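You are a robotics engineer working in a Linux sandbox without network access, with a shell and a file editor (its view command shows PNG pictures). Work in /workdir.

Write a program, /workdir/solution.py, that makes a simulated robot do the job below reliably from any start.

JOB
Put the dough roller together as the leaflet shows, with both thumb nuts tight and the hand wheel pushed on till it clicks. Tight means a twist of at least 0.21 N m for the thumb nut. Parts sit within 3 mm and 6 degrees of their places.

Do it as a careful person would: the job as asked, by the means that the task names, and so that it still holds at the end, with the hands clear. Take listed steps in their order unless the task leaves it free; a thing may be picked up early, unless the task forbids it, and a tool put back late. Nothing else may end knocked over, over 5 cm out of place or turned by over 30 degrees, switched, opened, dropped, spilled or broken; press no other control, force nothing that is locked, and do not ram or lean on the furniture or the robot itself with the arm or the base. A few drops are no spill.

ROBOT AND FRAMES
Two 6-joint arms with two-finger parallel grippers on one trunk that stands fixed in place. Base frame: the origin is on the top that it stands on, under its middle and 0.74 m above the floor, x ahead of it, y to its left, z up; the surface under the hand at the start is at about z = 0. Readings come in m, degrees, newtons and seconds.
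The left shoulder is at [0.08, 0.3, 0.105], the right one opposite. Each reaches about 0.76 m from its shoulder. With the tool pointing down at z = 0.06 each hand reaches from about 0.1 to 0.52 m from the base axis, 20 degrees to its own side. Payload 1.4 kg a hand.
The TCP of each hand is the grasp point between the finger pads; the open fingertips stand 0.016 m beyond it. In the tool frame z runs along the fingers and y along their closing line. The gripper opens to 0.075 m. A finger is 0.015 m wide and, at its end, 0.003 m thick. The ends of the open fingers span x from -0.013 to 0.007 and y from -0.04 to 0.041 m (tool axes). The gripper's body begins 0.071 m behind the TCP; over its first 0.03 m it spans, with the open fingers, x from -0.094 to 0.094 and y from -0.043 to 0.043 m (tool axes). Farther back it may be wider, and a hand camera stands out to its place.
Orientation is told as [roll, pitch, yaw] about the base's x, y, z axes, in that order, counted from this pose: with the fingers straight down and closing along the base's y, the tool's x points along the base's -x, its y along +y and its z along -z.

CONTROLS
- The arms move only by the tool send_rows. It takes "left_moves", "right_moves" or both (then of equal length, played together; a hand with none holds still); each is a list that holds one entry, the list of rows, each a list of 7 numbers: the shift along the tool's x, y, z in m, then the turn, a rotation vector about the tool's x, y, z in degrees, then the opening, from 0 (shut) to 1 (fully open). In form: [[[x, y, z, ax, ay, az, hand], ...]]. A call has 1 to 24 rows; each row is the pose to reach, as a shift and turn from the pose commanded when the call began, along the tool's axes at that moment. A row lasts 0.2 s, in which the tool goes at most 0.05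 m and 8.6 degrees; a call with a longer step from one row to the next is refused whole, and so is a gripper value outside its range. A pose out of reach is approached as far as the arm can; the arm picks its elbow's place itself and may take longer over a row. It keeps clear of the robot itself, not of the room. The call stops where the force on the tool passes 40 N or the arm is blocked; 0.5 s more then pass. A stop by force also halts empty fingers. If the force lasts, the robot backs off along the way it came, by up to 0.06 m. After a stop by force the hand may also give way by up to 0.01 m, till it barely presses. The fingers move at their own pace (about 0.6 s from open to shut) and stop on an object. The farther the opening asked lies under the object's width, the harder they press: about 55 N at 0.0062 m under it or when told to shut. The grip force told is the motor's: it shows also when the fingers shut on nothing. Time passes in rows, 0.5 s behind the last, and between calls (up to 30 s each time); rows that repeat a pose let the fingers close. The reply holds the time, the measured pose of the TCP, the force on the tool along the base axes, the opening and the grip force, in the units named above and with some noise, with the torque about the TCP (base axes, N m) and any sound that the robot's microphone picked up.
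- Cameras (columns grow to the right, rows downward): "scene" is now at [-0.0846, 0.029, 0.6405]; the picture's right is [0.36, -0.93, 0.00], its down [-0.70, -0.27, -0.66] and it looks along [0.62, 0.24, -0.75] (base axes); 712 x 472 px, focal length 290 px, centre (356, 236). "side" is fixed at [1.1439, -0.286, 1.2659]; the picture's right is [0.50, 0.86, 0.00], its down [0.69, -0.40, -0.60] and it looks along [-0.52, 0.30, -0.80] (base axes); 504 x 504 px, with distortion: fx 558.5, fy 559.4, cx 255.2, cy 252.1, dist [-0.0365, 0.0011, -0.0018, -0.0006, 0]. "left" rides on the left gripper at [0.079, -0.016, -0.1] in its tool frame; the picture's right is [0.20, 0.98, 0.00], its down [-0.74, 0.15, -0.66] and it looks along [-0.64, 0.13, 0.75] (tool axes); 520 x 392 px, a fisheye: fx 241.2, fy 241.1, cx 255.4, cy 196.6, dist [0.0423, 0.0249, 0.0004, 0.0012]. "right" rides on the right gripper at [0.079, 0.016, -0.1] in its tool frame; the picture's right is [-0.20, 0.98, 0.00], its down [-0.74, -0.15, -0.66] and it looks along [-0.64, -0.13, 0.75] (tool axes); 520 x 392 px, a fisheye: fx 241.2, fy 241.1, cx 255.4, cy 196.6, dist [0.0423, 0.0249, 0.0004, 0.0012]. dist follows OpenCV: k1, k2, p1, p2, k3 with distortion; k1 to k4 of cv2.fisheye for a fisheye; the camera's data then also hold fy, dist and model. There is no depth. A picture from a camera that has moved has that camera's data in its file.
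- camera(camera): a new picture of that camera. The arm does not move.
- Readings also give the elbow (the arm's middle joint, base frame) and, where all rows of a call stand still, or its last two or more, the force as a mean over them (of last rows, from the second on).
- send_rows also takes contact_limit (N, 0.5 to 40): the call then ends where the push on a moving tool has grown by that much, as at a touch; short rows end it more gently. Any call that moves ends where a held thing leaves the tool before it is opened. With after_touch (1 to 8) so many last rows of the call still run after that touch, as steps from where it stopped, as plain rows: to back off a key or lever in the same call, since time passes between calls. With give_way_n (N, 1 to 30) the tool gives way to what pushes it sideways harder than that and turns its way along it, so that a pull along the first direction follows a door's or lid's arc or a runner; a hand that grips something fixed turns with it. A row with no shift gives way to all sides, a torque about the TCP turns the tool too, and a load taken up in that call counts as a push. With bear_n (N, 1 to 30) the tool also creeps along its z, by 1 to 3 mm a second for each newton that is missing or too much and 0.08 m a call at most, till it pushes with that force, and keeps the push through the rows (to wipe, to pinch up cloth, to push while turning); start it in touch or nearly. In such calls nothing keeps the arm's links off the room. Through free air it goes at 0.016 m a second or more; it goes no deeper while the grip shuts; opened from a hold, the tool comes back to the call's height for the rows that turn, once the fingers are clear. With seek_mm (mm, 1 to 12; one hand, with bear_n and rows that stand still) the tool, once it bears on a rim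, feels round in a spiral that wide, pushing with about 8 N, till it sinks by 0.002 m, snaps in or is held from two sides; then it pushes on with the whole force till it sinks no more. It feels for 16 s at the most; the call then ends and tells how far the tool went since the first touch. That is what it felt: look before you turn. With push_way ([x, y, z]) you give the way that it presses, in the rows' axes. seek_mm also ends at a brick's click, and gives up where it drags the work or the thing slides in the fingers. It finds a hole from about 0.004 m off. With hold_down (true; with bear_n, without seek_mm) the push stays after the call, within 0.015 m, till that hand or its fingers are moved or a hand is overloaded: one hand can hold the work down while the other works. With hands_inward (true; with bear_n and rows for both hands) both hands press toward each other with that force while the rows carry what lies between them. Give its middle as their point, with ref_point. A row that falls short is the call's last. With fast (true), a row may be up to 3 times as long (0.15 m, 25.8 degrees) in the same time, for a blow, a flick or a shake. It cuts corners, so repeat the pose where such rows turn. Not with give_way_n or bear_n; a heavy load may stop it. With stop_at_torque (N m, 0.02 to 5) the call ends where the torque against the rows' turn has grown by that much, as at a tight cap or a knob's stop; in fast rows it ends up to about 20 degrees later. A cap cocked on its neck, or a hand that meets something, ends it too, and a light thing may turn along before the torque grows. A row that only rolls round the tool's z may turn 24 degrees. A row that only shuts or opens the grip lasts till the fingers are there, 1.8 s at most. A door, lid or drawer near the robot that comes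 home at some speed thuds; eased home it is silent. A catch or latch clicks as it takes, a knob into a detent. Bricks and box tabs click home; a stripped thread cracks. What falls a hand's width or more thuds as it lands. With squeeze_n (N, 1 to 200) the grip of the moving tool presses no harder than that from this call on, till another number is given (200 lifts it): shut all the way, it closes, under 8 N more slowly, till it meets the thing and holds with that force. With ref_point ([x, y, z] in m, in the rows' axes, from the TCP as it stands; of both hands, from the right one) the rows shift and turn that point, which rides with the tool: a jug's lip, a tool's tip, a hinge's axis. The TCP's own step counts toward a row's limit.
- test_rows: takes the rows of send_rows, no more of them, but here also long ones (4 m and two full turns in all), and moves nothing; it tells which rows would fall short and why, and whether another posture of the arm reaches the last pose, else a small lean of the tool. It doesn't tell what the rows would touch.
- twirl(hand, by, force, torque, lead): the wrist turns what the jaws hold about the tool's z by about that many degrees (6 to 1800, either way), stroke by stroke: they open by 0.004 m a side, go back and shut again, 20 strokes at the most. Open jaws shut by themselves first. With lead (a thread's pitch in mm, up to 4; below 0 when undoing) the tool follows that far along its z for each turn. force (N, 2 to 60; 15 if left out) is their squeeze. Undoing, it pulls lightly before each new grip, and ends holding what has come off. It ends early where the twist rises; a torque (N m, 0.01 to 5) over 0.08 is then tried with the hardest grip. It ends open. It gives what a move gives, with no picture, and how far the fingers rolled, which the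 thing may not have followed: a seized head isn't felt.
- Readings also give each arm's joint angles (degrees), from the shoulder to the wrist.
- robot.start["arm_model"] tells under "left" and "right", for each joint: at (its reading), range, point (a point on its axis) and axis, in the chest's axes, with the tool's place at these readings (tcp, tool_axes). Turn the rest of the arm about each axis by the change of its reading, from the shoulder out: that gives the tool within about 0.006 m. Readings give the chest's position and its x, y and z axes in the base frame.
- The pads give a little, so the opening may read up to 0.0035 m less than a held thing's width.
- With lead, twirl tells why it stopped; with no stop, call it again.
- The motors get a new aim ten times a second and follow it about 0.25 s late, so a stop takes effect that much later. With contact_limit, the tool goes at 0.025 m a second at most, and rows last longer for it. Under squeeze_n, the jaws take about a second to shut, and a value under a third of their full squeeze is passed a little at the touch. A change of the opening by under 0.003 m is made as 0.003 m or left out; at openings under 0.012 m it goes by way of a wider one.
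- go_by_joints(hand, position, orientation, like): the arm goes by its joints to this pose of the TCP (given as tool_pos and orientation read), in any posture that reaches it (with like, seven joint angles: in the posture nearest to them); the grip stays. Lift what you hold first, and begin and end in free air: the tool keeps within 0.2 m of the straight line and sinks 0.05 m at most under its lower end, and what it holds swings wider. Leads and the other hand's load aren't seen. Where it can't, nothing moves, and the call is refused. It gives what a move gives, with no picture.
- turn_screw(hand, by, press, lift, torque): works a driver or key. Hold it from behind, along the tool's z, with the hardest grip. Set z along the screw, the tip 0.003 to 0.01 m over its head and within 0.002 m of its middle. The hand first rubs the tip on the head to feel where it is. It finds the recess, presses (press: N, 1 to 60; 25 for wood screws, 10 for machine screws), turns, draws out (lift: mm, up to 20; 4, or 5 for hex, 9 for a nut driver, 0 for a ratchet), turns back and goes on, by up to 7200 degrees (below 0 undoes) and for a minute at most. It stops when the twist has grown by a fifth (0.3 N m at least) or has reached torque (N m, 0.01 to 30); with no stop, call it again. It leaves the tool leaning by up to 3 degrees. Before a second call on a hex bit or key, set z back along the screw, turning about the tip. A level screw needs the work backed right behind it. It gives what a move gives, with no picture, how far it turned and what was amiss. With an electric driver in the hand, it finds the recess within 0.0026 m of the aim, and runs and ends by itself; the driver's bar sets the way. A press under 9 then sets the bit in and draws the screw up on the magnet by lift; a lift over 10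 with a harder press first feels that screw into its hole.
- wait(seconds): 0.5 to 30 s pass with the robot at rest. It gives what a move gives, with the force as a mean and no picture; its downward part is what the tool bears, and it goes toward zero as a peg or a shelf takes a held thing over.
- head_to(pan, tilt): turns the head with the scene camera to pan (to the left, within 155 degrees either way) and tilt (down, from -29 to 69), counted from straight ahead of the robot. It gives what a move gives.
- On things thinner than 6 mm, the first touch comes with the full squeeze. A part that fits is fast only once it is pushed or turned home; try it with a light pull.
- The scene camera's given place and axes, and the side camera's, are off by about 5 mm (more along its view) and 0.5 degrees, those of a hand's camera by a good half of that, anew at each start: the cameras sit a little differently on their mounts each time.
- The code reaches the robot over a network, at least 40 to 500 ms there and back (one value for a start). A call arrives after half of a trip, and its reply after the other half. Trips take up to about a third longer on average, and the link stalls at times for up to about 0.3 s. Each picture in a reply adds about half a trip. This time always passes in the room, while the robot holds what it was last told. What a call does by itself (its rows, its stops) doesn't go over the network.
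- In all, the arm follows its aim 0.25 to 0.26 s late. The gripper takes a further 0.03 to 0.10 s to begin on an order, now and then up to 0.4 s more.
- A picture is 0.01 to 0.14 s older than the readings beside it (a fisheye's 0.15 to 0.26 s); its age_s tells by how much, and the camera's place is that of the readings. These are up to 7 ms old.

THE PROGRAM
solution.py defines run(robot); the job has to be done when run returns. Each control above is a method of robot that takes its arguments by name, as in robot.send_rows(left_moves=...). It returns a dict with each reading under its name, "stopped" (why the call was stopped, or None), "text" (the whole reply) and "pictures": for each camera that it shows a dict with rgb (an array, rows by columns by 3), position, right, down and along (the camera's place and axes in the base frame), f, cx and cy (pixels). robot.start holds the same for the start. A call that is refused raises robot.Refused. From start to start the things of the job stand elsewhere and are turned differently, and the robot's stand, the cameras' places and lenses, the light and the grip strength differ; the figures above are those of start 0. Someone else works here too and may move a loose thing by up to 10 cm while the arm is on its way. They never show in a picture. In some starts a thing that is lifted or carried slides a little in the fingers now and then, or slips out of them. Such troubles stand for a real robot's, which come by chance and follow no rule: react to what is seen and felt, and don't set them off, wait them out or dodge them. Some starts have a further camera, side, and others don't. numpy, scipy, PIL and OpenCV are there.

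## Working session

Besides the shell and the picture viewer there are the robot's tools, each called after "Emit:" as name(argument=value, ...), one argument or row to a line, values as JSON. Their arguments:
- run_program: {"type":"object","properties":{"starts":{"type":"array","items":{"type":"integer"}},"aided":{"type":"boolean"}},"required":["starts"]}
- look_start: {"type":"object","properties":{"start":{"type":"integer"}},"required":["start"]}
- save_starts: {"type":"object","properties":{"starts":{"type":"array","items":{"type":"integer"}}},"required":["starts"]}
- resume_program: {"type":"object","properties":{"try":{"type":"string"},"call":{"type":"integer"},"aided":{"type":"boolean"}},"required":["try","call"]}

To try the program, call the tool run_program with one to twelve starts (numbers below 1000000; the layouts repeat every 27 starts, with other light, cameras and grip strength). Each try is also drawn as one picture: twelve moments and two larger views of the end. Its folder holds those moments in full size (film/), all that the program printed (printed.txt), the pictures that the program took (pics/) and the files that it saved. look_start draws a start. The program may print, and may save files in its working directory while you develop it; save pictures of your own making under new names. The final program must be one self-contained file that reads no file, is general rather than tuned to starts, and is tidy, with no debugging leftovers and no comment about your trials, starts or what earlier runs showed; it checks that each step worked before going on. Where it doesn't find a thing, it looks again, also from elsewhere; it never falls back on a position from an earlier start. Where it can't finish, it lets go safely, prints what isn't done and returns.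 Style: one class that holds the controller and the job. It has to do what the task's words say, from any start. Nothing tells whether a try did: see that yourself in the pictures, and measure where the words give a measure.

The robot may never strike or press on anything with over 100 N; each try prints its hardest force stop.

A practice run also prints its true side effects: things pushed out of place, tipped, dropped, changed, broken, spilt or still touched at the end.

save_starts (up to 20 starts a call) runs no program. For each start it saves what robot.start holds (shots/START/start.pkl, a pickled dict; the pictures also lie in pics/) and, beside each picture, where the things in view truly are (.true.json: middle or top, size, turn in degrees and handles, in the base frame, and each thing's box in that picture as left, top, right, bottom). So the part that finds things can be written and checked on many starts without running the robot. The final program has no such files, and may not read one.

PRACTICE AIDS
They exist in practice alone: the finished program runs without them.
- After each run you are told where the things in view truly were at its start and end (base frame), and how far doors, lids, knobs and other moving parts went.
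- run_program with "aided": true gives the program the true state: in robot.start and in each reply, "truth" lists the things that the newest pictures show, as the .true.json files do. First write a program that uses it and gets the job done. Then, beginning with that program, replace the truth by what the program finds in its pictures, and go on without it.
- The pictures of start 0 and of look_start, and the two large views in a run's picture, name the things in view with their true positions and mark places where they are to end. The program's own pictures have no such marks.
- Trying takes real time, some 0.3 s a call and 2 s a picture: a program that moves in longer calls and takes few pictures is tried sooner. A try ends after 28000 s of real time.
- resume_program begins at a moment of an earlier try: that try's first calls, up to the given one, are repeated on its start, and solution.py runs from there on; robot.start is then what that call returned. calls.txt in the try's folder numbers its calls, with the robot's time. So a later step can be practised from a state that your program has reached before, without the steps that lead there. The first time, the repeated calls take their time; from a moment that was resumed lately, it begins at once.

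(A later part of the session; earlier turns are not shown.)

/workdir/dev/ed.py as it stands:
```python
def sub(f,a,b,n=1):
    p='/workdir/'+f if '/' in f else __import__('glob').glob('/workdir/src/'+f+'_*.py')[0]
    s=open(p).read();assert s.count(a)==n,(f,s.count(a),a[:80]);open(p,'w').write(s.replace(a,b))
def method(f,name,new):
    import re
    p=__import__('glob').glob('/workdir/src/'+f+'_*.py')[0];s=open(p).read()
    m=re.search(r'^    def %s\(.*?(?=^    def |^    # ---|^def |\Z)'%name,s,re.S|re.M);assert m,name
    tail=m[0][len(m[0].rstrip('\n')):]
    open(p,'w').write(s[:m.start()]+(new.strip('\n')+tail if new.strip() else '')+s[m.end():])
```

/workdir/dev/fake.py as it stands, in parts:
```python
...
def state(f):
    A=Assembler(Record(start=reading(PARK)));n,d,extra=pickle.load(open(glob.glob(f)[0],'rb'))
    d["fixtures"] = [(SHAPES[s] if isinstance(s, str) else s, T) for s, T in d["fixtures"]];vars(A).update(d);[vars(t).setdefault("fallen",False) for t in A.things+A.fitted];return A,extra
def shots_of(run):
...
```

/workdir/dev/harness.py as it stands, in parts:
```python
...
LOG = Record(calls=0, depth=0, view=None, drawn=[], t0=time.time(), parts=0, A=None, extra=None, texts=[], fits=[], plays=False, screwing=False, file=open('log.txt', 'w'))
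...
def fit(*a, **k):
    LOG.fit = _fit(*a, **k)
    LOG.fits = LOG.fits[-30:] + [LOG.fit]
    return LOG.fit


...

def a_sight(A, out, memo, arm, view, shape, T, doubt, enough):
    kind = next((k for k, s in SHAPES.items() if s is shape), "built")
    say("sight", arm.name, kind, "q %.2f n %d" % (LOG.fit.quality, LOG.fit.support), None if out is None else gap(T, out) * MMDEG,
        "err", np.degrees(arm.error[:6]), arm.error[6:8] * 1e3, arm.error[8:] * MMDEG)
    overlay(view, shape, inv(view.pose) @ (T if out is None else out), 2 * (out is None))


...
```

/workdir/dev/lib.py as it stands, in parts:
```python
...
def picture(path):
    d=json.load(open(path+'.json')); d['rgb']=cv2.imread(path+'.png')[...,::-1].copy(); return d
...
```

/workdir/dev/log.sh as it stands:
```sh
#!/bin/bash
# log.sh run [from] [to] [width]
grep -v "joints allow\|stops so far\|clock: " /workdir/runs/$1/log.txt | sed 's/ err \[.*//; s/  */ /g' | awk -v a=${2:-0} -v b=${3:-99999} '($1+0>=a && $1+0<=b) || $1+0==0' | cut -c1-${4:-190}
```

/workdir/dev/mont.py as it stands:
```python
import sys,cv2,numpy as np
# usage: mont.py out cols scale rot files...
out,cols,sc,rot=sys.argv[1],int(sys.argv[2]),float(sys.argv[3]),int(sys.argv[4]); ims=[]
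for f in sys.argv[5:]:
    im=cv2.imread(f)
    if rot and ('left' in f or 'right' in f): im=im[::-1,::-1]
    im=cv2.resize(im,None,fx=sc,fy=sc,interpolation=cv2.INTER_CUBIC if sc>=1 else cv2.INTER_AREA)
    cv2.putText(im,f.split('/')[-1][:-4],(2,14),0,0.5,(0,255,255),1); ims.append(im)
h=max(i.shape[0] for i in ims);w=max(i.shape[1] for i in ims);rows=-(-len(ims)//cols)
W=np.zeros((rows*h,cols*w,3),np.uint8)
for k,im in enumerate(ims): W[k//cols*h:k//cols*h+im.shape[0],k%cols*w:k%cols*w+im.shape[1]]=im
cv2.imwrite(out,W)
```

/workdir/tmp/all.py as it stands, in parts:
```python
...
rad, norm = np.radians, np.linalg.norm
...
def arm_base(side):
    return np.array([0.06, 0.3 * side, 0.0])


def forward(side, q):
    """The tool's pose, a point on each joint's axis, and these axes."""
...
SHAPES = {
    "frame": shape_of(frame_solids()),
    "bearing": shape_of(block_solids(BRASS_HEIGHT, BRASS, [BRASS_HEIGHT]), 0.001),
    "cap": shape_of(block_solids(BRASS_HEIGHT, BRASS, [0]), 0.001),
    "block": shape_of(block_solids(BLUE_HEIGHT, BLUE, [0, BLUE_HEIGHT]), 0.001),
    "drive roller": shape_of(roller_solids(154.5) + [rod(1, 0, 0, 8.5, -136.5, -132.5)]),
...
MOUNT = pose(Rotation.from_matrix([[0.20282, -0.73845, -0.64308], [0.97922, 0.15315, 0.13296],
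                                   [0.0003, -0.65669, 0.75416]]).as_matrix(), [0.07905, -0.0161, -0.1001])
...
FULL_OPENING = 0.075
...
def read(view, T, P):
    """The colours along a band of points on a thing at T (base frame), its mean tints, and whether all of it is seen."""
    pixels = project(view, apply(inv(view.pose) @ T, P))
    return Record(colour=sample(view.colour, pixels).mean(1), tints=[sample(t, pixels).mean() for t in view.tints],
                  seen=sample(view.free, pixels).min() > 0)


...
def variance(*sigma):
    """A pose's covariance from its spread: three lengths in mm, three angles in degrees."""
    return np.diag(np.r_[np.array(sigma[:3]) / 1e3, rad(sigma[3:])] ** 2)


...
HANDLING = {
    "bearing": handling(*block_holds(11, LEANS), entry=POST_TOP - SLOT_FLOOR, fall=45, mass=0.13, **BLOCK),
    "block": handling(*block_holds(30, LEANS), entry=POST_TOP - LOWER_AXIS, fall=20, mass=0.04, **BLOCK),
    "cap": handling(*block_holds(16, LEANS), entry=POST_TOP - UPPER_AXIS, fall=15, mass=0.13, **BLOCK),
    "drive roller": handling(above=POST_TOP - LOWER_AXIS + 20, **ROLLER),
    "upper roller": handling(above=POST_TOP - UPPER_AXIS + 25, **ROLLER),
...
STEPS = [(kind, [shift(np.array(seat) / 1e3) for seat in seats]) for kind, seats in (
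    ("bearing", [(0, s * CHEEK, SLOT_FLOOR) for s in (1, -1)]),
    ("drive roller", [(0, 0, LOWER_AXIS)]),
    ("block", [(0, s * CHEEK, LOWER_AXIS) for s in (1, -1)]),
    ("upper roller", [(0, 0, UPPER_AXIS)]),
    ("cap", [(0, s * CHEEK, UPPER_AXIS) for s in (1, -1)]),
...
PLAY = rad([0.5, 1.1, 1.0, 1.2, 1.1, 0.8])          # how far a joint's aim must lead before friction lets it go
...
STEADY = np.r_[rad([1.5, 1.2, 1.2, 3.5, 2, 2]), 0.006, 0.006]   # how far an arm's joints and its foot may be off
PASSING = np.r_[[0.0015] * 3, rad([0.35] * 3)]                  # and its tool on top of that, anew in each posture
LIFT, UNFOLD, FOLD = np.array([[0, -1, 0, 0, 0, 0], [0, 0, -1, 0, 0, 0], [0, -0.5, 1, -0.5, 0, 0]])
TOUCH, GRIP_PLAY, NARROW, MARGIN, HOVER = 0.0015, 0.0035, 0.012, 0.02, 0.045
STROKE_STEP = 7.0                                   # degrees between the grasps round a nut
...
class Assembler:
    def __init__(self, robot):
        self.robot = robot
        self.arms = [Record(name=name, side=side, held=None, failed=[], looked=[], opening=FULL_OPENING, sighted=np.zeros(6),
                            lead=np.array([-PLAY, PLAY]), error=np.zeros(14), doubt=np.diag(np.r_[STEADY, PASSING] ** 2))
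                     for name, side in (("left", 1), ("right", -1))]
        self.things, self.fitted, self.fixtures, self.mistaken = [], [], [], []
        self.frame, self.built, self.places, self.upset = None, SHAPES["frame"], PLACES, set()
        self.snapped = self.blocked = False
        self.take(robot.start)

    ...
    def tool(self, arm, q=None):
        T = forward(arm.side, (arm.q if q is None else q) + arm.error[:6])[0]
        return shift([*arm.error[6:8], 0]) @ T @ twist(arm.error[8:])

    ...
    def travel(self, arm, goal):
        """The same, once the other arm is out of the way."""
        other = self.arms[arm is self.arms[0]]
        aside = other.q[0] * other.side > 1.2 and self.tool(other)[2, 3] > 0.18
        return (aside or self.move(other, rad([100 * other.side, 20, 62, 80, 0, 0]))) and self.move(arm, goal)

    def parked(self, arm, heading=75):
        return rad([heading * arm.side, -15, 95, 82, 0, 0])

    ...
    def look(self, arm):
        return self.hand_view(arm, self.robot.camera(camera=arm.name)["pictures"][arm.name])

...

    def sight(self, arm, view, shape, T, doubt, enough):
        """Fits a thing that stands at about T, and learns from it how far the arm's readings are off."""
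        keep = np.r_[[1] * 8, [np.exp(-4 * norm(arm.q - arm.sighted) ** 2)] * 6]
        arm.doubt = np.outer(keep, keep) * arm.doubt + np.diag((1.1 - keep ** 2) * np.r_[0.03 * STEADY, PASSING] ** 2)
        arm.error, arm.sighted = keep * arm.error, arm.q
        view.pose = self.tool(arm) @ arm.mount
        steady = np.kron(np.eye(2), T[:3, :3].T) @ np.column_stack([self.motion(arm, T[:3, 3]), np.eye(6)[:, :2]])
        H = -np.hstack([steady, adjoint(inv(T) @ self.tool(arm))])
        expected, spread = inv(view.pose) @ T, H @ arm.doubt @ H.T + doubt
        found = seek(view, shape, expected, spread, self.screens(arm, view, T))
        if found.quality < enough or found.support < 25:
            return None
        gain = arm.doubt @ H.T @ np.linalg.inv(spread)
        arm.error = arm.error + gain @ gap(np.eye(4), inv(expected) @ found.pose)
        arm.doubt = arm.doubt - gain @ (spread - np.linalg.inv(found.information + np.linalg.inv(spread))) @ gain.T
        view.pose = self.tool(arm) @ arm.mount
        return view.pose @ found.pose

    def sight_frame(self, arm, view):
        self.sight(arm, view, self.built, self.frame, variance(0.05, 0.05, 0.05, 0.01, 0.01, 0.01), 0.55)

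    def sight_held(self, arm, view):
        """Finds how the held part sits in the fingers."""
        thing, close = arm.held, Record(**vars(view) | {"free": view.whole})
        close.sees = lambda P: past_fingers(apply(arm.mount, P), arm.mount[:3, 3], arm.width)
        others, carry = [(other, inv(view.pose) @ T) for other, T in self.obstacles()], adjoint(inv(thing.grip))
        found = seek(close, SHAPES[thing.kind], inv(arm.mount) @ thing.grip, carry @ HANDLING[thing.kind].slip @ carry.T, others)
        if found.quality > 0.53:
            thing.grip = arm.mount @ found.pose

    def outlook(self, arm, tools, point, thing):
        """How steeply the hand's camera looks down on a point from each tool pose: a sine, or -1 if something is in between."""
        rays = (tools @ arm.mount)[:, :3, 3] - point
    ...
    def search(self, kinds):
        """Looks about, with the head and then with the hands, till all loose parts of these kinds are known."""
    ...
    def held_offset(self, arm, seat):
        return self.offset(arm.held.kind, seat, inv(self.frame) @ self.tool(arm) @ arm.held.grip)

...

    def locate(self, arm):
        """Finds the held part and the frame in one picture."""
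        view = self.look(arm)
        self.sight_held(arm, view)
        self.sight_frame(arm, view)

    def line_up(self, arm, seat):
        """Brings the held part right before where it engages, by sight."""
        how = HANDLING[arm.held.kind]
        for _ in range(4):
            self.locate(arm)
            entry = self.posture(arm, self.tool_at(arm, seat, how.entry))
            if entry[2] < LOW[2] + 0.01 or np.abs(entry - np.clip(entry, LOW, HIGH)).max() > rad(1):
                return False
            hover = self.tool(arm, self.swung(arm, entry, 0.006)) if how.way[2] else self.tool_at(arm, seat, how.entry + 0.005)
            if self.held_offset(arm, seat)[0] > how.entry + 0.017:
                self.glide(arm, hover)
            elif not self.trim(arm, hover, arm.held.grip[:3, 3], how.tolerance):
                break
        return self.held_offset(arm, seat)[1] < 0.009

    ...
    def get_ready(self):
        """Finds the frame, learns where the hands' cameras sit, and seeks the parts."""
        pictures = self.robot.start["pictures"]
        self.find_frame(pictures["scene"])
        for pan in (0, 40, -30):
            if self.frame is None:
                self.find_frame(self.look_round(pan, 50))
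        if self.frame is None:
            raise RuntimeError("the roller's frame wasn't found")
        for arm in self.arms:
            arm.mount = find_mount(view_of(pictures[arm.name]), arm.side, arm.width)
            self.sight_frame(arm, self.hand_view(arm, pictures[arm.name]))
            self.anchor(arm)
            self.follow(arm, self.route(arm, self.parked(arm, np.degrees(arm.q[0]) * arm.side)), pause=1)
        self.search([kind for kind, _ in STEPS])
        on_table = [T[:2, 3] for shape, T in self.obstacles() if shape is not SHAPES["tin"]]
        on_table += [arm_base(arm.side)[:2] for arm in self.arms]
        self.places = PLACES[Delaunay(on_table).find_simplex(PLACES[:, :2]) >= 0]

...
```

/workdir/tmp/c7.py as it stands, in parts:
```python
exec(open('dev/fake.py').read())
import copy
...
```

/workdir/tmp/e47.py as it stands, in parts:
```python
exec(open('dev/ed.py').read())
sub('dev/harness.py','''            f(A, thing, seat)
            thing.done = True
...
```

```bash
cd /workdir; cat > tmp/c8.py <<'EOF'
exec(open('dev/lib.py').read())
import re
np.set_printoptions(precision=1)
fails=[];small=[]
for f in sorted(glob.glob('runs/03[0-8]_start*/log.txt')+glob.glob('runs/045*/log.txt')):
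    L=open(f).read().splitlines();S={'left':[],'right':[]};kind=''
    for i,l in enumerate(L):
        if '=====' in l: kind=re.search(r'===== (.*?) \[',l)[1]
        m=re.search(r'sight (\w+) (.*?) q (\S+) n (\d+) (None|\[.*?\]) err \[(.*?)\]',l)
        if m: S[m[1]].append((int(l.split()[0]),m[2],float(m[3]),int(m[4]),m[5]!='None',np.array(m[6].split(),float),kind,'held' in L[i-1]))
    out=f.split('/')[1].ljust(13)
    for a,s in S.items():
        if len(s)<2 or s[0][0]: continue
        out+=' %s q%.2f n%4d d%4.1f max%4.1f'%(a[0],s[0][2],s[0][3],np.abs(s[0][5]-s[-1][5]).max(),np.abs(s[-1][5]).max())
        for j,r in enumerate(s):
            if r[1] in('frame','built') and not r[4] and r[3]>60: fails.append((f.split('/')[1],a,*r[:4],r[6],r[7]))
            if j and r[4] and np.abs(r[5]-s[j-1][5]).max()>2.5: small.append((f.split('/')[1],a,j,*r[:4],r[5]-s[j-1][5],r[5]-s[-1][5]))
    if len(out)>13: print(out)
print(len(fails));[print(*x) for x in fails[:40]]
print('jumps');[print(*x) for x in small]
EOF
python3 tmp/c8.py
```

```text
031_start30   l q0.79 n1120 d 0.4 max 1.5
031_start32   l q0.77 n1078 d 0.9 max 5.1
031_start33   l q0.88 n1055 d 1.4 max 2.7
031_start36   l q0.85 n1293 d 0.3 max 0.9
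031_start37   l q0.82 n1298 d 0.7 max 3.2
031_start38   l q0.79 n1467 d 0.5 max 4.2
031_start39   l q0.80 n1728 d 1.4 max 2.8
031_start42   l q0.85 n1703 d 0.6 max 2.9
031_start43   l q0.89 n1175 d 0.3 max 0.8
031_start44   l q0.88 n1088 d 0.2 max 0.6
031_start45   l q0.75 n1158 d 1.2 max 2.7
031_start53   l q0.77 n 775 d 0.5 max 4.3
032_start54   l q0.79 n1681 d 1.4 max 3.6
032_start55   l q0.80 n1435 d 0.7 max 0.7
032_start57   l q0.80 n1194 d 1.1 max 1.3
032_start58   l q0.79 n1473 d 0.9 max 3.3
032_start59   l q0.76 n1067 d 0.8 max 5.2
032_start61   l q0.88 n1011 d 0.5 max 2.2
032_start62   l q0.81 n 872 d 0.3 max 2.1
032_start66   l q0.82 n1747 d 0.9 max 3.1
032_start67   l q0.88 n 937 d 0.7 max 2.1
032_start68   l q0.85 n1590 d 0.8 max 1.7
032_start73   l q0.81 n 973 d 1.1 max 3.2
033_start60   l q0.84 n1024 d 0.4 max 2.6
033_start63   l q0.86 n1319 d 0.5 max 0.6
033_start64   l q0.76 n1167 d 1.1 max 3.2
033_start65   l q0.76 n1644 d 1.0 max 4.3
033_start69   l q0.86 n1703 d 0.7 max 2.9
033_start70   l q0.90 n1212 d 0.4 max 0.7
033_start71   l q0.85 n1020 d 0.2 max 0.8
033_start72   l q0.76 n1173 d 1.2 max 2.7
033_start74   l q0.89 n 932 d 0.7 max 1.6
033_start75   l q0.80 n1344 d 1.3 max 2.8
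033_start76   l q0.85 n1527 d 1.4 max 4.1
033_start77   l q0.77 n1386 d 1.0 max 2.3
036_start78   l q0.73 n1265 d 1.9 max 5.2
036_start79   l q0.87 n1024 d 0.7 max 1.3
036_start80   l q0.74 n 771 d 0.4 max 4.1
036_start81   l q0.80 n1658 d 1.3 max 3.9
036_start82   l q0.73 n1247 d 0.5 max 0.9
036_start83   l q0.78 n1094 d 0.9 max 2.1
036_start84   l q0.85 n1490 d 1.0 max 1.2
036_start85   l q0.81 n1486 d 0.9 max 3.6
036_start86   l q0.79 n1100 d 1.4 max 5.1
036_start88   l q0.92 n1082 d 0.7 max 1.9
037_start100  l q0.82 n1043 d 1.1 max 3.5
037_start104  l q0.76 n1374 d 1.2 max 2.3
037_start106  l q0.88 n1017 d 0.5 max 1.5
037_start107  l q0.74 n 719 d 0.8 max 4.1
037_start115  l q0.87 n1016 d 0.6 max 2.5
037_start134  l q0.37 n 404 d 4.6 max 4.6
037_start87   l q0.87 n1050 d 0.6 max 2.7
037_start89   l q0.89 n 929 d 0.4 max 2.2
037_start91   l q0.80 n1251 d 0.4 max 3.3
037_start94   l q0.85 n 956 d 0.7 max 2.1
037_start96   l q0.87 n1851 d 0.5 max 2.9
037_start98   l q0.86 n1092 d 1.2 max 0.5
038_start108  l q0.77 n1656 d 1.8 max 3.5
038_start109  l q0.86 n1461 d 0.5 max 0.9
038_start110  l q0.79 n1113 d 0.8 max 2.1
038_start111  l q0.82 n1233 d 1.0 max 1.4
038_start112  l q0.78 n1452 d 0.4 max 3.7
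038_start113  l q0.77 n1109 d 0.8 max 4.9
038_start117  l q0.87 n1319 d 0.3 max 0.8
038_start119  l q0.83 n1572 d 0.9 max 4.2
038_start120  l q0.78 n1671 d 0.9 max 3.0
038_start122  l q0.79 n1406 d 0.7 max 1.5
038_start131  l q0.74 n1339 d 1.4 max 2.5
038_start133  l q0.87 n 965 d 0.3 max 1.3
045_start135  l q0.76 n1592 d 1.6 max 3.7
045_start136  l q0.88 n1499 d 0.6 max 1.1
045_start137  l q0.77 n1105 d 0.7 max 2.2
045_start138  l q0.82 n1173 d 1.0 max 1.7
045_start139  l q0.79 n1485 d 1.3 max 3.7
045_start140  l q0.74 n1056 d 1.0 max 5.1
045_start141  l q0.51 n 717 d 2.7 max 2.7
045_start142  l q0.89 n1023 d 0.6 max 2.5
045_start143  l q0.83 n 948 d 0.3 max 2.0
045_start150  l q0.84 n1720 d 0.5 max 2.8
045_start154  l q0.75 n 999 d 1.2 max 3.1
045_start161  l q0.72 n 650 d 0.3 max 4.4
37
031_start37 left 834 built 0.45 358 plate False
033_start63 left 416 built 0.54 312 bridge True
036_start85 left 372 built 0.53 248 cap True
036_start85 left 377 built 0.52 288 cap True
036_start86 left 610 built 0.54 373 cap True
036_start86 left 612 built 0.53 313 cap True
036_start86 left 617 built 0.54 355 cap True
036_start86 left 624 built 0.52 365 cap True
036_start86 left 626 built 0.54 373 cap True
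036_start86 left 836 built 0.53 307 cap True
036_start86 left 838 built 0.55 347 cap True
036_start86 left 843 built 0.54 346 cap True
036_start86 left 873 built 0.53 336 cap True
036_start86 left 875 built 0.51 306 cap True
036_start86 left 877 built 0.52 279 cap True
036_start86 left 880 built 0.51 304 cap True
036_start86 left 882 built 0.54 328 cap True
036_start86 left 884 built 0.54 312 cap True
036_start86 left 886 built 0.54 337 cap True
036_start86 left 1008 built 0.51 276 cap True
036_start86 left 1017 built 0.55 344 cap True
036_start86 left 1026 built 0.52 362 cap True
036_start86 left 1037 built 0.54 387 cap True
036_start86 left 1039 built 0.5 292 cap True
036_start86 left 1042 built 0.55 289 cap True
036_start86 left 1239 built 0.54 301 cap True
036_start86 left 1244 built 0.53 387 cap True
036_start86 left 1248 built 0.54 352 cap True
036_start86 left 1252 built 0.55 409 cap True
036_start86 left 1256 built 0.54 325 cap True
036_start86 left 1261 built 0.52 313 cap True
036_start86 left 1263 built 0.54 321 cap True
036_start86 left 1272 built 0.55 353 cap True
036_start86 left 1285 built 0.5 273 cap True
036_start86 left 1298 built 0.52 287 cap True
037_start134 left 0 frame 0.37 404  False
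045_start141 left 0 frame 0.51 717  False
jumps
037_start134 left 2 43 frame 0.84 1382 [-1.8 -0.3 -0.3  1.5  0.3  2.6] [-0.8 -0.2  0.   0.  -0.3 -0.9]
045_start141 left 1 23 bearing 0.74 139 [0.3 0.3 0.4 1.8 3.2 0.2] [ 0.7 -0.3  0.9  0.1  0.5  2. ]
```

```bash
cd /workdir; sed -e "s/if len(s)<2 or s\[0\]\[0\]: continue/if len(s)<2 or a=='left' or s[0][0]>4: continue/" -e "s/if len(out)>13: print(out)/if len(out)>13: print(out[4:].replace('start',''),end=';')/" tmp/c8.py > tmp/c9.py; python3 tmp/c9.py
```

```text
30   r q0.74 n   6 d 2.5 max 2.5;32   r q0.30 n  40 d 2.0 max 2.0;33   r q0.64 n 126 d 2.3 max 2.6;36   r q0.82 n  47 d 1.6 max 2.3;37   r q0.81 n 176 d 2.5 max 3.6;38   r q0.35 n  33 d 4.8 max 4.8;39   r q0.31 n  27 d 2.9 max 2.9;42   r q1.00 n  53 d 0.4 max 0.8;43   r q0.84 n 238 d 1.6 max 2.0;44   r q0.55 n 288 d 0.9 max 4.5;45   r q0.78 n 165 d 2.7 max 4.1;53   r q0.71 n 106 d 1.4 max 2.0;54   r q0.11 n  98 d 2.9 max 2.9;55   r q0.63 n  23 d 5.5 max 5.5;56   r q0.09 n 124 d 1.1 max 1.1;57   r q0.90 n  16 d 2.9 max 2.9;58   r q0.53 n  86 d 3.4 max 3.4;59   r q0.18 n  64 d 1.8 max 1.8;61   r q0.79 n 283 d 1.2 max 1.4;62   r q0.79 n 308 d 1.0 max 1.9;66   r q0.31 n  27 d 3.2 max 3.2;67   r q0.86 n 316 d 1.4 max 0.8;68   r q0.00 n   0 d 0.9 max 0.9;73   r q0.63 n 122 d 1.8 max 3.2;60   r q0.63 n 131 d 3.2 max 2.9;63   r q0.80 n  38 d 1.7 max 2.5;64   r q0.72 n  50 d 4.9 max 3.0;65   r q0.36 n   4 d 5.2 max 5.2;69   r q1.00 n  47 d 0.7 max 1.3;70   r q0.65 n 164 d 1.1 max 1.9;71   r q0.79 n 378 d 1.2 max 4.7;72   r q0.81 n 175 d 2.2 max 4.2;74   r q0.82 n 317 d 3.0 max 6.7;75   r q0.70 n  82 d 1.4 max 3.6;76   r q0.67 n 131 d 1.8 max 3.0;77   r q0.53 n   5 d 4.8 max 4.8;78   r q0.41 n  17 d 3.0 max 3.0;79   r q0.87 n 178 d 1.0 max 2.4;80   r q0.74 n 147 d 0.8 max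 1.7;81   r q0.15 n  97 d 2.1 max 2.1;82   r q0.77 n  50 d 1.2 max 4.6;83   r q0.00 n   0 d 1.4 max 1.4;84   r q0.83 n   7 d 1.5 max 1.5;85   r q0.68 n  54 d 1.4 max 3.1;86   r q0.00 n   0 d 1.6 max 1.6;88   r q0.79 n 273 d 0.5 max 0.5;100  r q0.77 n 155 d 1.9 max 3.4;104  r q0.35 n  11 d 4.7 max 4.7;106  r q0.83 n 180 d 1.4 max 2.8;107  r q0.68 n 127 d 1.1 max 2.0;115  r q0.79 n 317 d 1.5 max 1.3;134  r q0.76 n 143 d 1.2 max 1.9;87   r q0.62 n 164 d 2.0 max 3.3;89   r q0.82 n 306 d 0.5 max 1.7;91   r q0.80 n 174 d 2.1 max 3.8;94   r q0.59 n 245 d 0.9 max 0.8;96   r q0.98 n  43 d 1.1 max 1.3;98   r q0.80 n 375 d 1.1 max 4.7;108  r q0.12 n 145 d 2.7 max 2.7;109  r q0.73 n  43 d 4.3 max 5.9;110  r q0.55 n  17 d 0.7 max 0.7;111  r q0.92 n  14 d 3.2 max 3.2;112  r q0.49 n  41 d 3.3 max 3.3;113  r q0.35 n   9 d 2.7 max 2.7;117  r q0.82 n  42 d 1.4 max 2.3;119  r q0.37 n   2 d 5.1 max 5.1;120  r q0.20 n  42 d 3.4 max 3.4;122  r q0.11 n  40 d 1.1 max 1.1;131  r q0.80 n   8 d 4.6 max 4.6;133  r q0.82 n 176 d 1.2 max 2.6;135  r q0.09 n 138 d 3.2 max 3.2;136  r q0.96 n  61 d 1.9 max 5.5;137  r q0.65 n  11 d 0.7 max 0.7;138  r q0.79 n   4 d 3.1 max 3.1;139  r q0.20 n 111 d 3.0 max 3.0;140  r q0.37 n  13 d 2.1 max 2.1;141  r q0.81 n 225 d 2.3 max 3.5;142  r q0.81 n 293 d 1.3 max 1.1;143  r q0.81 n 308 d 0.8 max 1.8;150  r q0.82 n  39 d 1.1 max 1.1;154  r q0.79 n 147 d 1.4 max 3.3;161  r q0.73 n 132 d 1.0 max 1.9;92
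031_start45 right 478 built 0.55 643 nut True
032_start54 right 2 frame 0.11 98  False
032_start56 right 4 frame 0.09 124  False
032_start58 right 2 frame 0.53 86  False
032_start59 right 2 frame 0.18 64  False
032_start62 right 731 built 0.32 164 plate True
032_start62 right 733 built 0.51 212 plate True
033_start64 right 173 built 0.25 167 block True
033_start64 right 175 built 0.24 213 block True
033_start64 right 179 built 0.24 200 block True
033_start64 right 183 built 0.25 201 block True
033_start64 right 188 built 0.23 159 block True
033_start64 right 191 built 0.23 195 block True
033_start64 right 193 built 0.24 169 block True
033_start64 right 197 built 0.24 162 block True
033_start64 right 201 built 0.24 183 block True
033_start64 right 205 built 0.26 140 block True
033_start64 right 210 built 0.24 118 block True
033_start64 right 213 built 0.24 166 block True
033_start64 right 215 built 0.24 159 block True
033_start64 right 219 built 0.25 202 block True
033_start64 right 223 built 0.24 203 block True
033_start64 right 227 built 0.23 171 block True
033_start64 right 232 built 0.26 125 block True
033_start64 right 235 built 0.26 168 block True
033_start64 right 237 built 0.22 117 block True
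033_start64 right 241 built 0.25 129 block True
033_start64 right 245 built 0.26 222 block True
033_start64 right 249 built 0.24 194 block True
033_start64 right 254 built 0.21 119 block True
033_start64 right 257 built 0.25 208 block True
033_start64 right 259 built 0.24 158 block True
033_start64 right 263 built 0.24 200 block True
033_start64 right 267 built 0.24 186 block True
033_start64 right 271 built 0.22 113 block True
033_start64 right 276 built 0.24 206 block True
033_start64 right 279 built 0.26 211 block True
033_start64 right 387 built 0.26 151 cap True
033_start64 right 389 built 0.25 152 cap True
033_start64 right 393 built 0.25 142 cap True
jumps
031_start30 right 5 94 built 0.84 914 [ 0.8 -0.2  0.1 -0.   0.1 -2.9] [ 0.1  0.3 -0.6  0.5  0.   0.2]
031_start33 right 4 60 built 0.71 920 [ 1.   0.9 -2.4  2.6 -1.3 -0.6] [ 0.6  1.2 -1.6 -0.2  0.3  1.1]
032_start55 right 2 17 bearing 0.88 131 [-0.6  0.2 -1.   1.6  1.6  2.5] [-0.1  0.7 -0.7  1.5  0.9 -1.7]
033_start60 right 3 63 built 0.71 1025 [ 1.3  0.8 -2.2  3.1 -0.8 -1.2] [-0.5  1.6 -2.2 -0.6  0.8  0.2]
033_start64 right 79 1068 built 0.57 707 [ 0.6  1.3 -1.4  1.2  1.  -4.1] [-0.3  0.1 -0.2  0.2  0.   1.1]
033_start77 right 1 14 bearing 0.89 153 [-0.8  0.2 -0.4  3.3  0.1  2.4] [-1.2  0.2 -0.6  1.7  1.8 -2.4]
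036_start81 right 1 63 built 0.87 1018 [-0.6  0.5 -0.2  2.5 -1.6  0.6] [-0.5  0.2 -0.5  0.4  0.4 -0.3]
036_start83 right 1 176 block 0.7 248 [-0.4  0.3  0.1 -0.9  3.  -0.3] [-0.3 -0.3  0.5 -0.4  1.6  0. ]
038_start110 right 2 70 bearing 0.68 143 [-0.2  1.   0.5 -3.3  1.8 -0.6] [-0.2  1.  -0.1 -1.6  1.1 -0.4]
```

```bash
cd /workdir; grep -h "sight right wheel\|sight left wheel" runs/038_start*/log.txt runs/045*/log.txt | awk '{print $6}' | sort -n | tr '\n' ' '; echo; cat > tmp/e48.py <<'EOF'
exec(open('dev/ed.py').read())
sub('f','''opening=FULL_OPENING, sighted=np.zeros(6),
                            lead=np.array([-PLAY, PLAY]), error=np.zeros(14), doubt=np.diag(np.r_[STEADY, PASSING] ** 2))
''','''opening=FULL_OPENING, calibrated=False,
                            lead=np.array([-PLAY, PLAY]), **UNKNOWN)
''')
sub('f','''anew in each posture
''','''anew in each posture
UNKNOWN = dict(error=np.zeros(14), doubt=np.diag(np.r_[STEADY, PASSING] ** 2), sighted=np.zeros(6))
''')
sub('f','''    def sight(self, arm, view, shape, T, doubt, enough):''','''    def sight(self, arm, view, shape, T, doubt, enough, support=25):''')
sub('f','''found.support < 25:''','''found.support < support:''')
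method('f','sight_frame','''
    def sight_frame(self, arm, view):
        """Whether a view shows the frame. If it isn't where it is expected, the arm's error is learnt anew.

        That takes a clear view of much of it, since a corner alone fits in more ways than one."""
        exact, fresh = variance(0.05, 0.05, 0.05, 0.01, 0.01, 0.01), Record(**vars(arm) | UNKNOWN)
        if arm.calibrated and self.sight(arm, view, self.built, self.frame, exact, 0.5) is not None:
            return True
        seen = self.sight(fresh, view, self.built, self.frame, exact, 0.65, 400) is not None
        if seen:
            arm.error, arm.doubt, arm.sighted, arm.calibrated = fresh.error, fresh.doubt, fresh.sighted, True
        view.pose = self.tool(arm) @ arm.mount
        return seen
''')
method('h','locate','''
    def locate(self, arm):
        """Finds the held part and the frame in one picture. False if the frame isn't seen."""
        view = self.look(arm)
        self.sight_held(arm, view)
        return self.sight_frame(arm, view)
''')
sub('h','''        how = HANDLING[arm.held.kind]
        for _ in range(4):
            self.locate(arm)
''','''        how, seen = HANDLING[arm.held.kind], False
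        for _ in range(4):
            seen |= self.locate(arm)
''')
sub('h','''        return self.held_offset(arm, seat)[1] < 0.009''','''        return seen and self.held_offset(arm, seat)[1] < 0.009''')
sub('h','''        self.search([kind for kind, _ in STEPS])
''','''        for arm, turn in product(self.arms, (0, -15, 15, -30)):
            if not arm.calibrated:
                x, y, _ = self.frame[:3, 3] - arm_base(arm.side)
                self.travel(arm, self.parked(arm, np.degrees(np.arctan2(y, x)) * arm.side + turn))
                self.sight_frame(arm, self.look(arm))
        self.search([kind for kind, _ in STEPS])
''')
sub('h','''learns where the hands' cameras sit, and seeks''','''learns where the hands and their cameras truly are, and seeks''')
sub('dev/harness.py','''def a_sight(A, out, memo, arm, view, shape, T, doubt, enough):
    kind = next((k for k, s in SHAPES.items() if s is shape), "built")
''','''def a_sight(A, out, memo, arm, view, shape, T, doubt, enough, support=25):
    kind = next((k for k, s in SHAPES.items() if s is shape), "built")
    if support > 25:
        if not LOG.fit.support:
            return
        kind += "-afresh"
''')
sub('dev/fake.py','''for t in A.things+A.fitted];''','''for t in A.things+A.fitted];[vars(a).setdefault("calibrated",True) for a in A.arms];''')
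EOF
python3 tmp/e48.py; cat > tmp/c10.py <<'EOF'
# line-ups in old logs in which the frame was never accepted
exec(open('dev/lib.py').read())
import re
n=0;low=[]
for f in sorted(glob.glob('runs/03[1-8]_start*/log.txt')+glob.glob('runs/045*/log.txt')):
    L=open(f).read().splitlines();kind='';qs=[]
    for i,l in enumerate(L):
        if '=====' in l: kind=re.search(r'===== (.*?) \[',l)[1]
        if 'put_in' in l or 'let_down' in l: qs=[]
        m=re.search(r'sight (\w+) (frame|built) q (\S+) n (\d+)',l)
        if m: qs.append((float(m[3]),int(m[4])))
        if m and .4<float(m[3])<.55 and int(m[4])>=25 and 'start86' not in f: low.append((f.split('/')[1],l.split()[0],m[1],m[3],m[4]))
        if 'line_up' in l or 'lined' in l:
            n+=1
            if qs and max(q for q,_ in qs)<.6: print(f.split('/')[1],l.split()[0],kind,qs)
            qs=[]
print(n);print(low)
EOF
python3 tmp/c10.py; python3 - <<'EOF'
exec(open('/workdir/dev/lib.py').read())
T=forward(1,rad([0,-15,95,82,0,0]))[0];print(T,T@MOUNT)
EOF
```

```text
0.73 0.76 0.77 0.77 0.80 0.80 0.82 0.82 0.83 0.83 0.84 0.84 0.84 0.84 0.85 0.85 0.85 0.86 0.86 0.87 0.88 0.88 
0
[('031_start37', '834', 'left', '0.45', '358'), ('032_start58', '2', 'right', '0.53', '86'), ('032_start62', '733', 'right', '0.51', '212'), ('033_start63', '416', 'left', '0.54', '312'), ('033_start64', '1066', 'right', '0.52', '623'), ('033_start74', '649', 'right', '0.53', '313'), ('036_start83', '272', 'right', '0.53', '315'), ('036_start83', '274', 'right', '0.54', '309'), ('036_start83', '278', 'right', '0.49', '260'), ('036_start83', '283', 'right', '0.53', '391'), ('036_start83', '291', 'right', '0.51', '295'), ('036_start85', '372', 'left', '0.53', '248'), ('036_start85', '377', 'left', '0.52', '288'), ('037_start89', '668', 'right',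 '0.43', '186'), ('037_start89', '672', 'right', '0.43', '218'), ('037_start89', '675', 'right', '0.43', '167'), ('037_start89', '677', 'right', '0.47', '227'), ('037_start89', '686', 'right', '0.45', '230'), ('038_start112', '2', 'right', '0.49', '41'), ('038_start117', '214', 'right', '0.54', '167'), ('045_start141', '0', 'left', '0.51', '717')]
[[-0.9511  0.      0.309   0.2749]
 [ 0.      1.      0.      0.3   ]
 [-0.309   0.     -0.9511  0.2195]
 [ 0.      0.      0.      1.    ]] [[-0.1928  0.4994  0.8447  0.1688]
 [ 0.9792  0.1532  0.133   0.2839]
 [-0.063   0.8527 -0.5185  0.2903]
 [ 0.      0.      0.      1.    ]]
```

```bash
cd /workdir; cat > tmp/c10.py <<'EOF'
exec(open('dev/lib.py').read())
import re
n=0
for f in sorted(glob.glob('runs/03[1-8]_start*/log.txt')+glob.glob('runs/045*/log.txt')):
    L=open(f).read().splitlines();kind='';qs=None
    for i,l in enumerate(L):
        if qs is not None and ('=====' in l or ' pick ' in l or 'inspect' in l or 'END' in l):
            n+=1
            if qs and max(q*(s>=25) for q,s in qs[:3])<.6: print(f.split('/')[1],l.split()[0],kind,qs[:9])
            qs=None
        if '=====' in l: kind=re.search(r'===== (.*?) \[',l)[1]
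        if l.strip().endswith('put_in'): qs=[]
        m=re.search(r'sight (\w+) (frame|built) q (\S+) n (\d+)',l)
        if m and qs is not None: qs.append((float(m[3]),int(m[4])))
print(n)
EOF
python3 tmp/c10.py; dev/log.sh 037_start89 660 700 190; python3 dev/mont.py tmp/m.png 2 0.75 0 runs/037_start89/o0668.jpg runs/037_start89/o0677.jpg runs/032_start62/o0731.jpg runs/036_start83/o0274.jpg
```

```text
033_start64 289 block [(0.25, 167), (0.24, 213), (0.24, 200), (0.25, 201), (0.23, 159), (0.23, 195), (0.24, 169), (0.24, 162), (0.24, 183)]
033_start64 502 cap [(0.26, 151), (0.25, 152), (0.25, 142), (0.26, 156), (0.29, 170), (0.26, 137), (0.3, 155), (0.27, 172), (0.28, 172)]
033_start64 1087 wheel [(0.4, 592), (0.26, 321), (0.3, 303), (0.29, 351), (0.29, 357), (0.52, 623), (0.57, 707), (0.69, 841), (0.75, 1169)]
036_start83 291 cap [(0.53, 315), (0.54, 309), (0.49, 260), (0.56, 292), (0.53, 391), (0.4, 305), (0.51, 295)]
1089
 0 sight left frame q 0.89 n 929 [ 0.02 -0.24 0.14 -0. -0. 0.01]
 661 trim True [ 0.69 -0.49 5.72 -0.23 0.32 -0.33] -> [0.47 1.75 3.35 0.57 0.32 0.32]
 661 let_down from [-0.35 -1.67 13.86 -0.25 -0.84 -0.32]
 663 held q 0.59 n 121 [-0.01 0.01 -0.01 0.04 -0.06 0.01]
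 663 sight right built q 0.78 n 251 [ 0. 0.01 -0. -0. 0. -0. ]
 663 wiggle from [-0.44 -1.58 11.79 -0.19 -0.65 -0.28] F [-10. -5. -5.] w 53.6
 666 held q 0.61 n 122 [ 0.08 -0.01 -0.31 -0.11 0.8 0.04]
 666 sight right built q 0.82 n 182 [-0. -0. 0. -0. -0. -0.]
 666 let_down False at [ 1.51 0.92 10.23 -0.06 -0.78 0.25] F [-5. -3. -4.] w 53.6
 668 held q 0.67 n 133 [-0.02 0. 0.02 0.12 0.02 0.07]
 668 sight right built q 0.43 n 186 None
 670 held q 0.69 n 138 [-0.1 0.06 0.27 0.06 -0.05 -0.03]
 670 sight right built q 0.85 n 206 [-0. 0. 0. 0. -0. 0.]
 670 trim False [ 0.01 0.41 -2.11 -0.33 0.18 -0.07] -> [ 0.01 0.41 -2.11 -0.33 0.18 -0.07]
 670 let_down from [-1.48 -0.14 19.31 0.65 -0.7 0.07]
 672 held q 0.80 n 32 [-0.13 -0.07 -1.2 -1.4 6.19 -0.15]
 672 sight right built q 0.43 n 218 None
 672 wiggle from [ 0.92 -0.51 3.15 -5.85 1.71 1.62] F [ 1. 0. -1.] w 53.6
 675 held q 0.39 n 57 [0. 0. 0. 0. 0. 0.]
 675 sight right built q 0.43 n 167 None
 675 let_down False at [ 1.47 1.49 12.79 0.63 -1.41 0.12] F [ 1. -1. 0.] w 53.6
 677 held q 0.52 n 86 [0. 0. 0. 0. 0. 0.]
 677 sight right built q 0.47 n 227 None
 680 trim True [ 1.93 0.34 -4. 0.31 -0.7 0.05] -> [-0.5 -0.01 0.02 0.52 -0.14 -0.03]
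 681 held q 0.63 n 127 [ 0.26 -0. 0.85 1.28 -5.93 0.14]
 681 sight right built q 0.82 n 207 [-0. 0. -0. -0. -0. -0.]
 683 trim True [-0.37 0.01 1.34 -5.15 1.19 1.14] -> [ 0.35 0.51 1.17 -2.55 4.24 0.19]
 684 held q 0.61 n 120 [-0.07 0.04 0.11 -0.06 -0.03 -0.08]
 684 sight right built q 0.75 n 229 [ 0.01 0. -0. 0. 0. -0. ]
 685 trim True [ 1.23 -0.22 1.38 -2.42 4.13 0.05] -> [ 0.21 0.38 1.63 -2.09 4.53 -0.01]
 686 held q 0.62 n 35 [-0.27 0.01 0.28 -0.89 6.52 -0.01]
 686 sight right built q 0.45 n 230 None
 687 trim True [ 0.18 -0.01 1.59 4.28 3.21 -0.92] -> [-0.35 -0.4 -1.04 0.99 -0.27 -0.12]
 687 let_down from [ 2.06 0.27 18.24 -0.68 -0.26 0.12]
 689 held q 0.62 n 124 [ 0.26 -0.04 -0.22 0.99 -6.43 0.09]
 689 sight right built q 0.87 n 185 [-0.01 -0. -0. 0. 0. -0. ]
 689 wiggle from [ 2.09 0.81 9.93 5.13 -0.75 -0.95] F [-6. -4. -1.] w 53.6
 692 held q 0.62 n 122 [ 0.07 -0.03 -0.07 0. 0.05 -0.02]
 692 sight right built q 0.74 n 161 [-0. -0. 0. -0. -0. 0.]
 692 let_down True at [ 0.33 0.84 4.24 0.44 -0.18 0. ] F [ 0. -0. -2.] w 53.6
 692 let_go
 696 put True
 697 sight right built q 0.77 n 209 [-0.01 0. -0.01 -0. 0. -0. ]
 697 inspect plate q [0.85 0.61 0.31] n 164 [ 0.54 0.37 -0.06 0.36 0.24 -0.1 ]
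 697 check True
 697 ===== plate [-67.9 0. 77.8] clock 1502.3 real 2504
 697 chose merit -1.5 reach -0.3 in 0.9 s
 697 pick right plate at [ 613.25 -169.64 0. ] yaw -83 merit -1.51 z [ 0. 0.42 -0.91] up [0. 0. 1.] stop None
 697 route right 2 to [14. 59. 32. 65. -3. 5.]
 699 sight right plate q 0.88 n 269 [-0.24 -3.59 -0.42 -0. -0.17 0.28]
 699 confirm True plate True [ 613.02 -173.23 -0.42] up [0. 0. 1.]
 700 trim False [-0.45 -0.78 4.91 -0.26 -0.61 -0.37] -> [-0.45 -0.78 4.91 -0.26 -0.61 -0.37]
```

View /workdir/tmp/m.png

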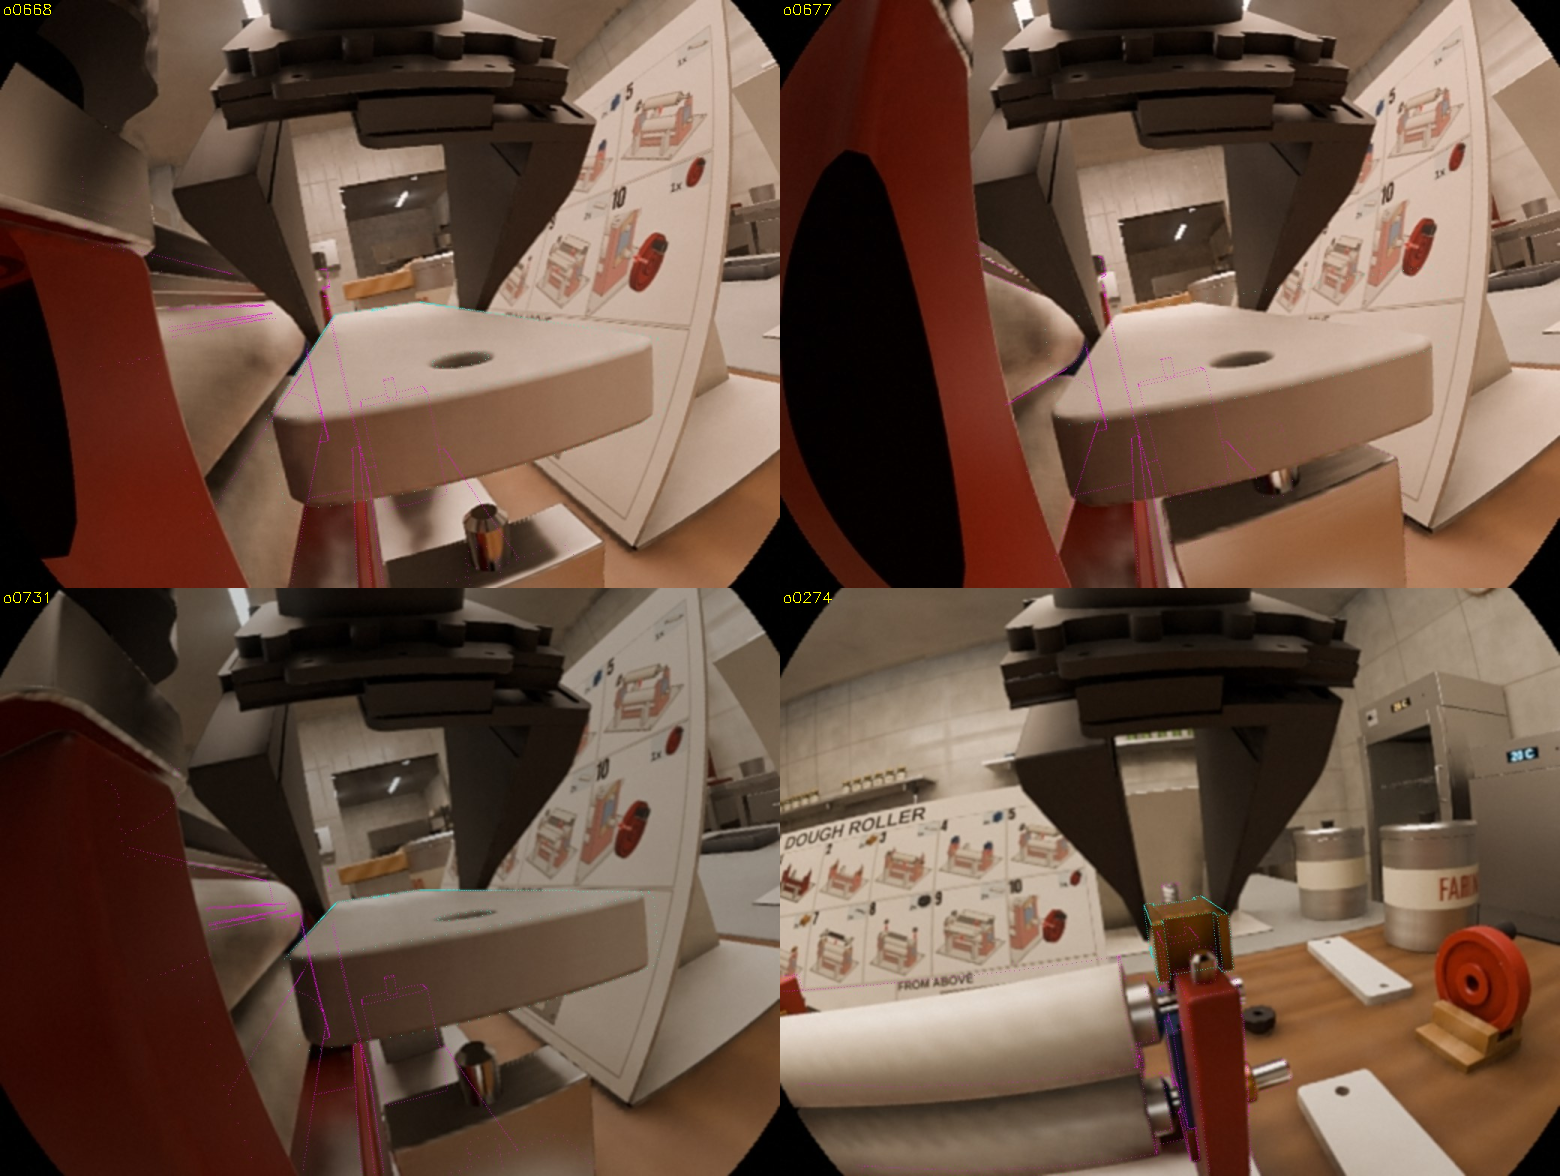

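```bash
cd /workdir; sed -i 's/qs\[:3\])<.6/qs[:1])<.62/' tmp/c10.py; python3 tmp/c10.py | cut -c1-170
```

```text
031_start45 494 nut [(0.55, 643), (0.68, 870), (0.71, 1123), (0.65, 967), (0.72, 856), (0.55, 612)]
032_start62 753 plate [(0.32, 164), (0.51, 212), (0.83, 378), (0.77, 455), (0.77, 455), (0.78, 268), (0.74, 222)]
032_start66 322 cap [(0.57, 404), (0.58, 404), (0.61, 436), (0.64, 383), (0.61, 460), (0.61, 417), (0.65, 430), (0.58, 488), (0.62, 628)]
032_start66 856 wheel [(0.59, 549), (0.66, 851), (0.65, 823), (0.7, 943), (0.69, 884), (0.64, 739), (0.69, 889), (0.7, 1164)]
033_start64 289 block [(0.25, 167), (0.24, 213), (0.24, 200), (0.25, 201), (0.23, 159), (0.23, 195), (0.24, 169), (0.24, 162), (0.24, 183)]
033_start64 502 cap [(0.26, 151), (0.25, 152), (0.25, 142), (0.26, 156), (0.29, 170), (0.26, 137), (0.3, 155), (0.27, 172), (0.28, 172)]
033_start64 1087 wheel [(0.4, 592), (0.26, 321), (0.3, 303), (0.29, 351), (0.29, 357), (0.52, 623), (0.57, 707), (0.69, 841), (0.75, 1169)]
033_start72 728 wheel [(0.56, 633), (0.63, 654), (0.61, 771), (0.68, 617), (0.6, 621), (0.67, 694), (0.67, 1251)]
033_start74 691 plate [(0.53, 313), (0.66, 368), (0.63, 313), (0.65, 218), (0.67, 350), (0.65, 322), (0.64, 354), (0.71, 359), (0.79, 246)]
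033_start77 857 wheel [(0.61, 875), (0.73, 898), (0.72, 1038), (0.72, 1021), (0.68, 732), (0.72, 970), (0.7, 850), (0.72, 995), (0.7, 1005)]
036_start82 446 cap [(0.61, 452), (0.65, 536), (0.64, 485), (0.63, 494), (0.62, 518), (0.63, 334)]
036_start83 291 cap [(0.53, 315), (0.54, 309), (0.49, 260), (0.56, 292), (0.53, 391), (0.4, 305), (0.51, 295)]
036_start86 1052 cap [(0.61, 331), (0.61, 362), (0.59, 437), (0.62, 296), (0.57, 393), (0.58, 380), (0.59, 355), (0.61, 467), (0.55, 339)]
036_start86 1138 cap [(0.55, 364), (0.68, 490), (0.69, 590), (0.69, 652), (0.71, 564), (0.71, 554), (0.62, 369), (0.65, 623), (0.64, 712)]
036_start86 1389 cap [(0.56, 409), (0.63, 442), (0.72, 540), (0.7, 583), (0.69, 502), (0.58, 346), (0.72, 596), (0.61, 413), (0.71, 540)]
037_start104 786 wheel [(0.59, 808), (0.64, 764), (0.63, 745), (0.67, 899), (0.7, 665), (0.72, 816), (0.69, 884), (0.63, 799), (0.65, 880)]
038_start110 749 wheel [(0.61, 886), (0.7, 955), (0.73, 1003), (0.73, 1006), (0.77, 855), (0.76, 981), (0.65, 1328)]
038_start120 784 wheel [(0.59, 763), (0.69, 786), (0.69, 926), (0.68, 771), (0.7, 813), (0.66, 679), (0.66, 830), (0.66, 1301)]
038_start122 714 wheel [(0.61, 807), (0.64, 774), (0.64, 853), (0.64, 805), (0.62, 721), (0.65, 764), (0.58, 1239)]
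038_start131 746 wheel [(0.6, 839), (0.61, 706), (0.62, 784), (0.63, 804), (0.71, 834), (0.69, 813), (0.65, 729), (0.63, 1268)]
045_start154 514 nut [(0.59, 281), (0.83, 406), (0.83, 645), (0.8, 636), (0.8, 710), (0.83, 704), (0.65, 225)]
1089
```

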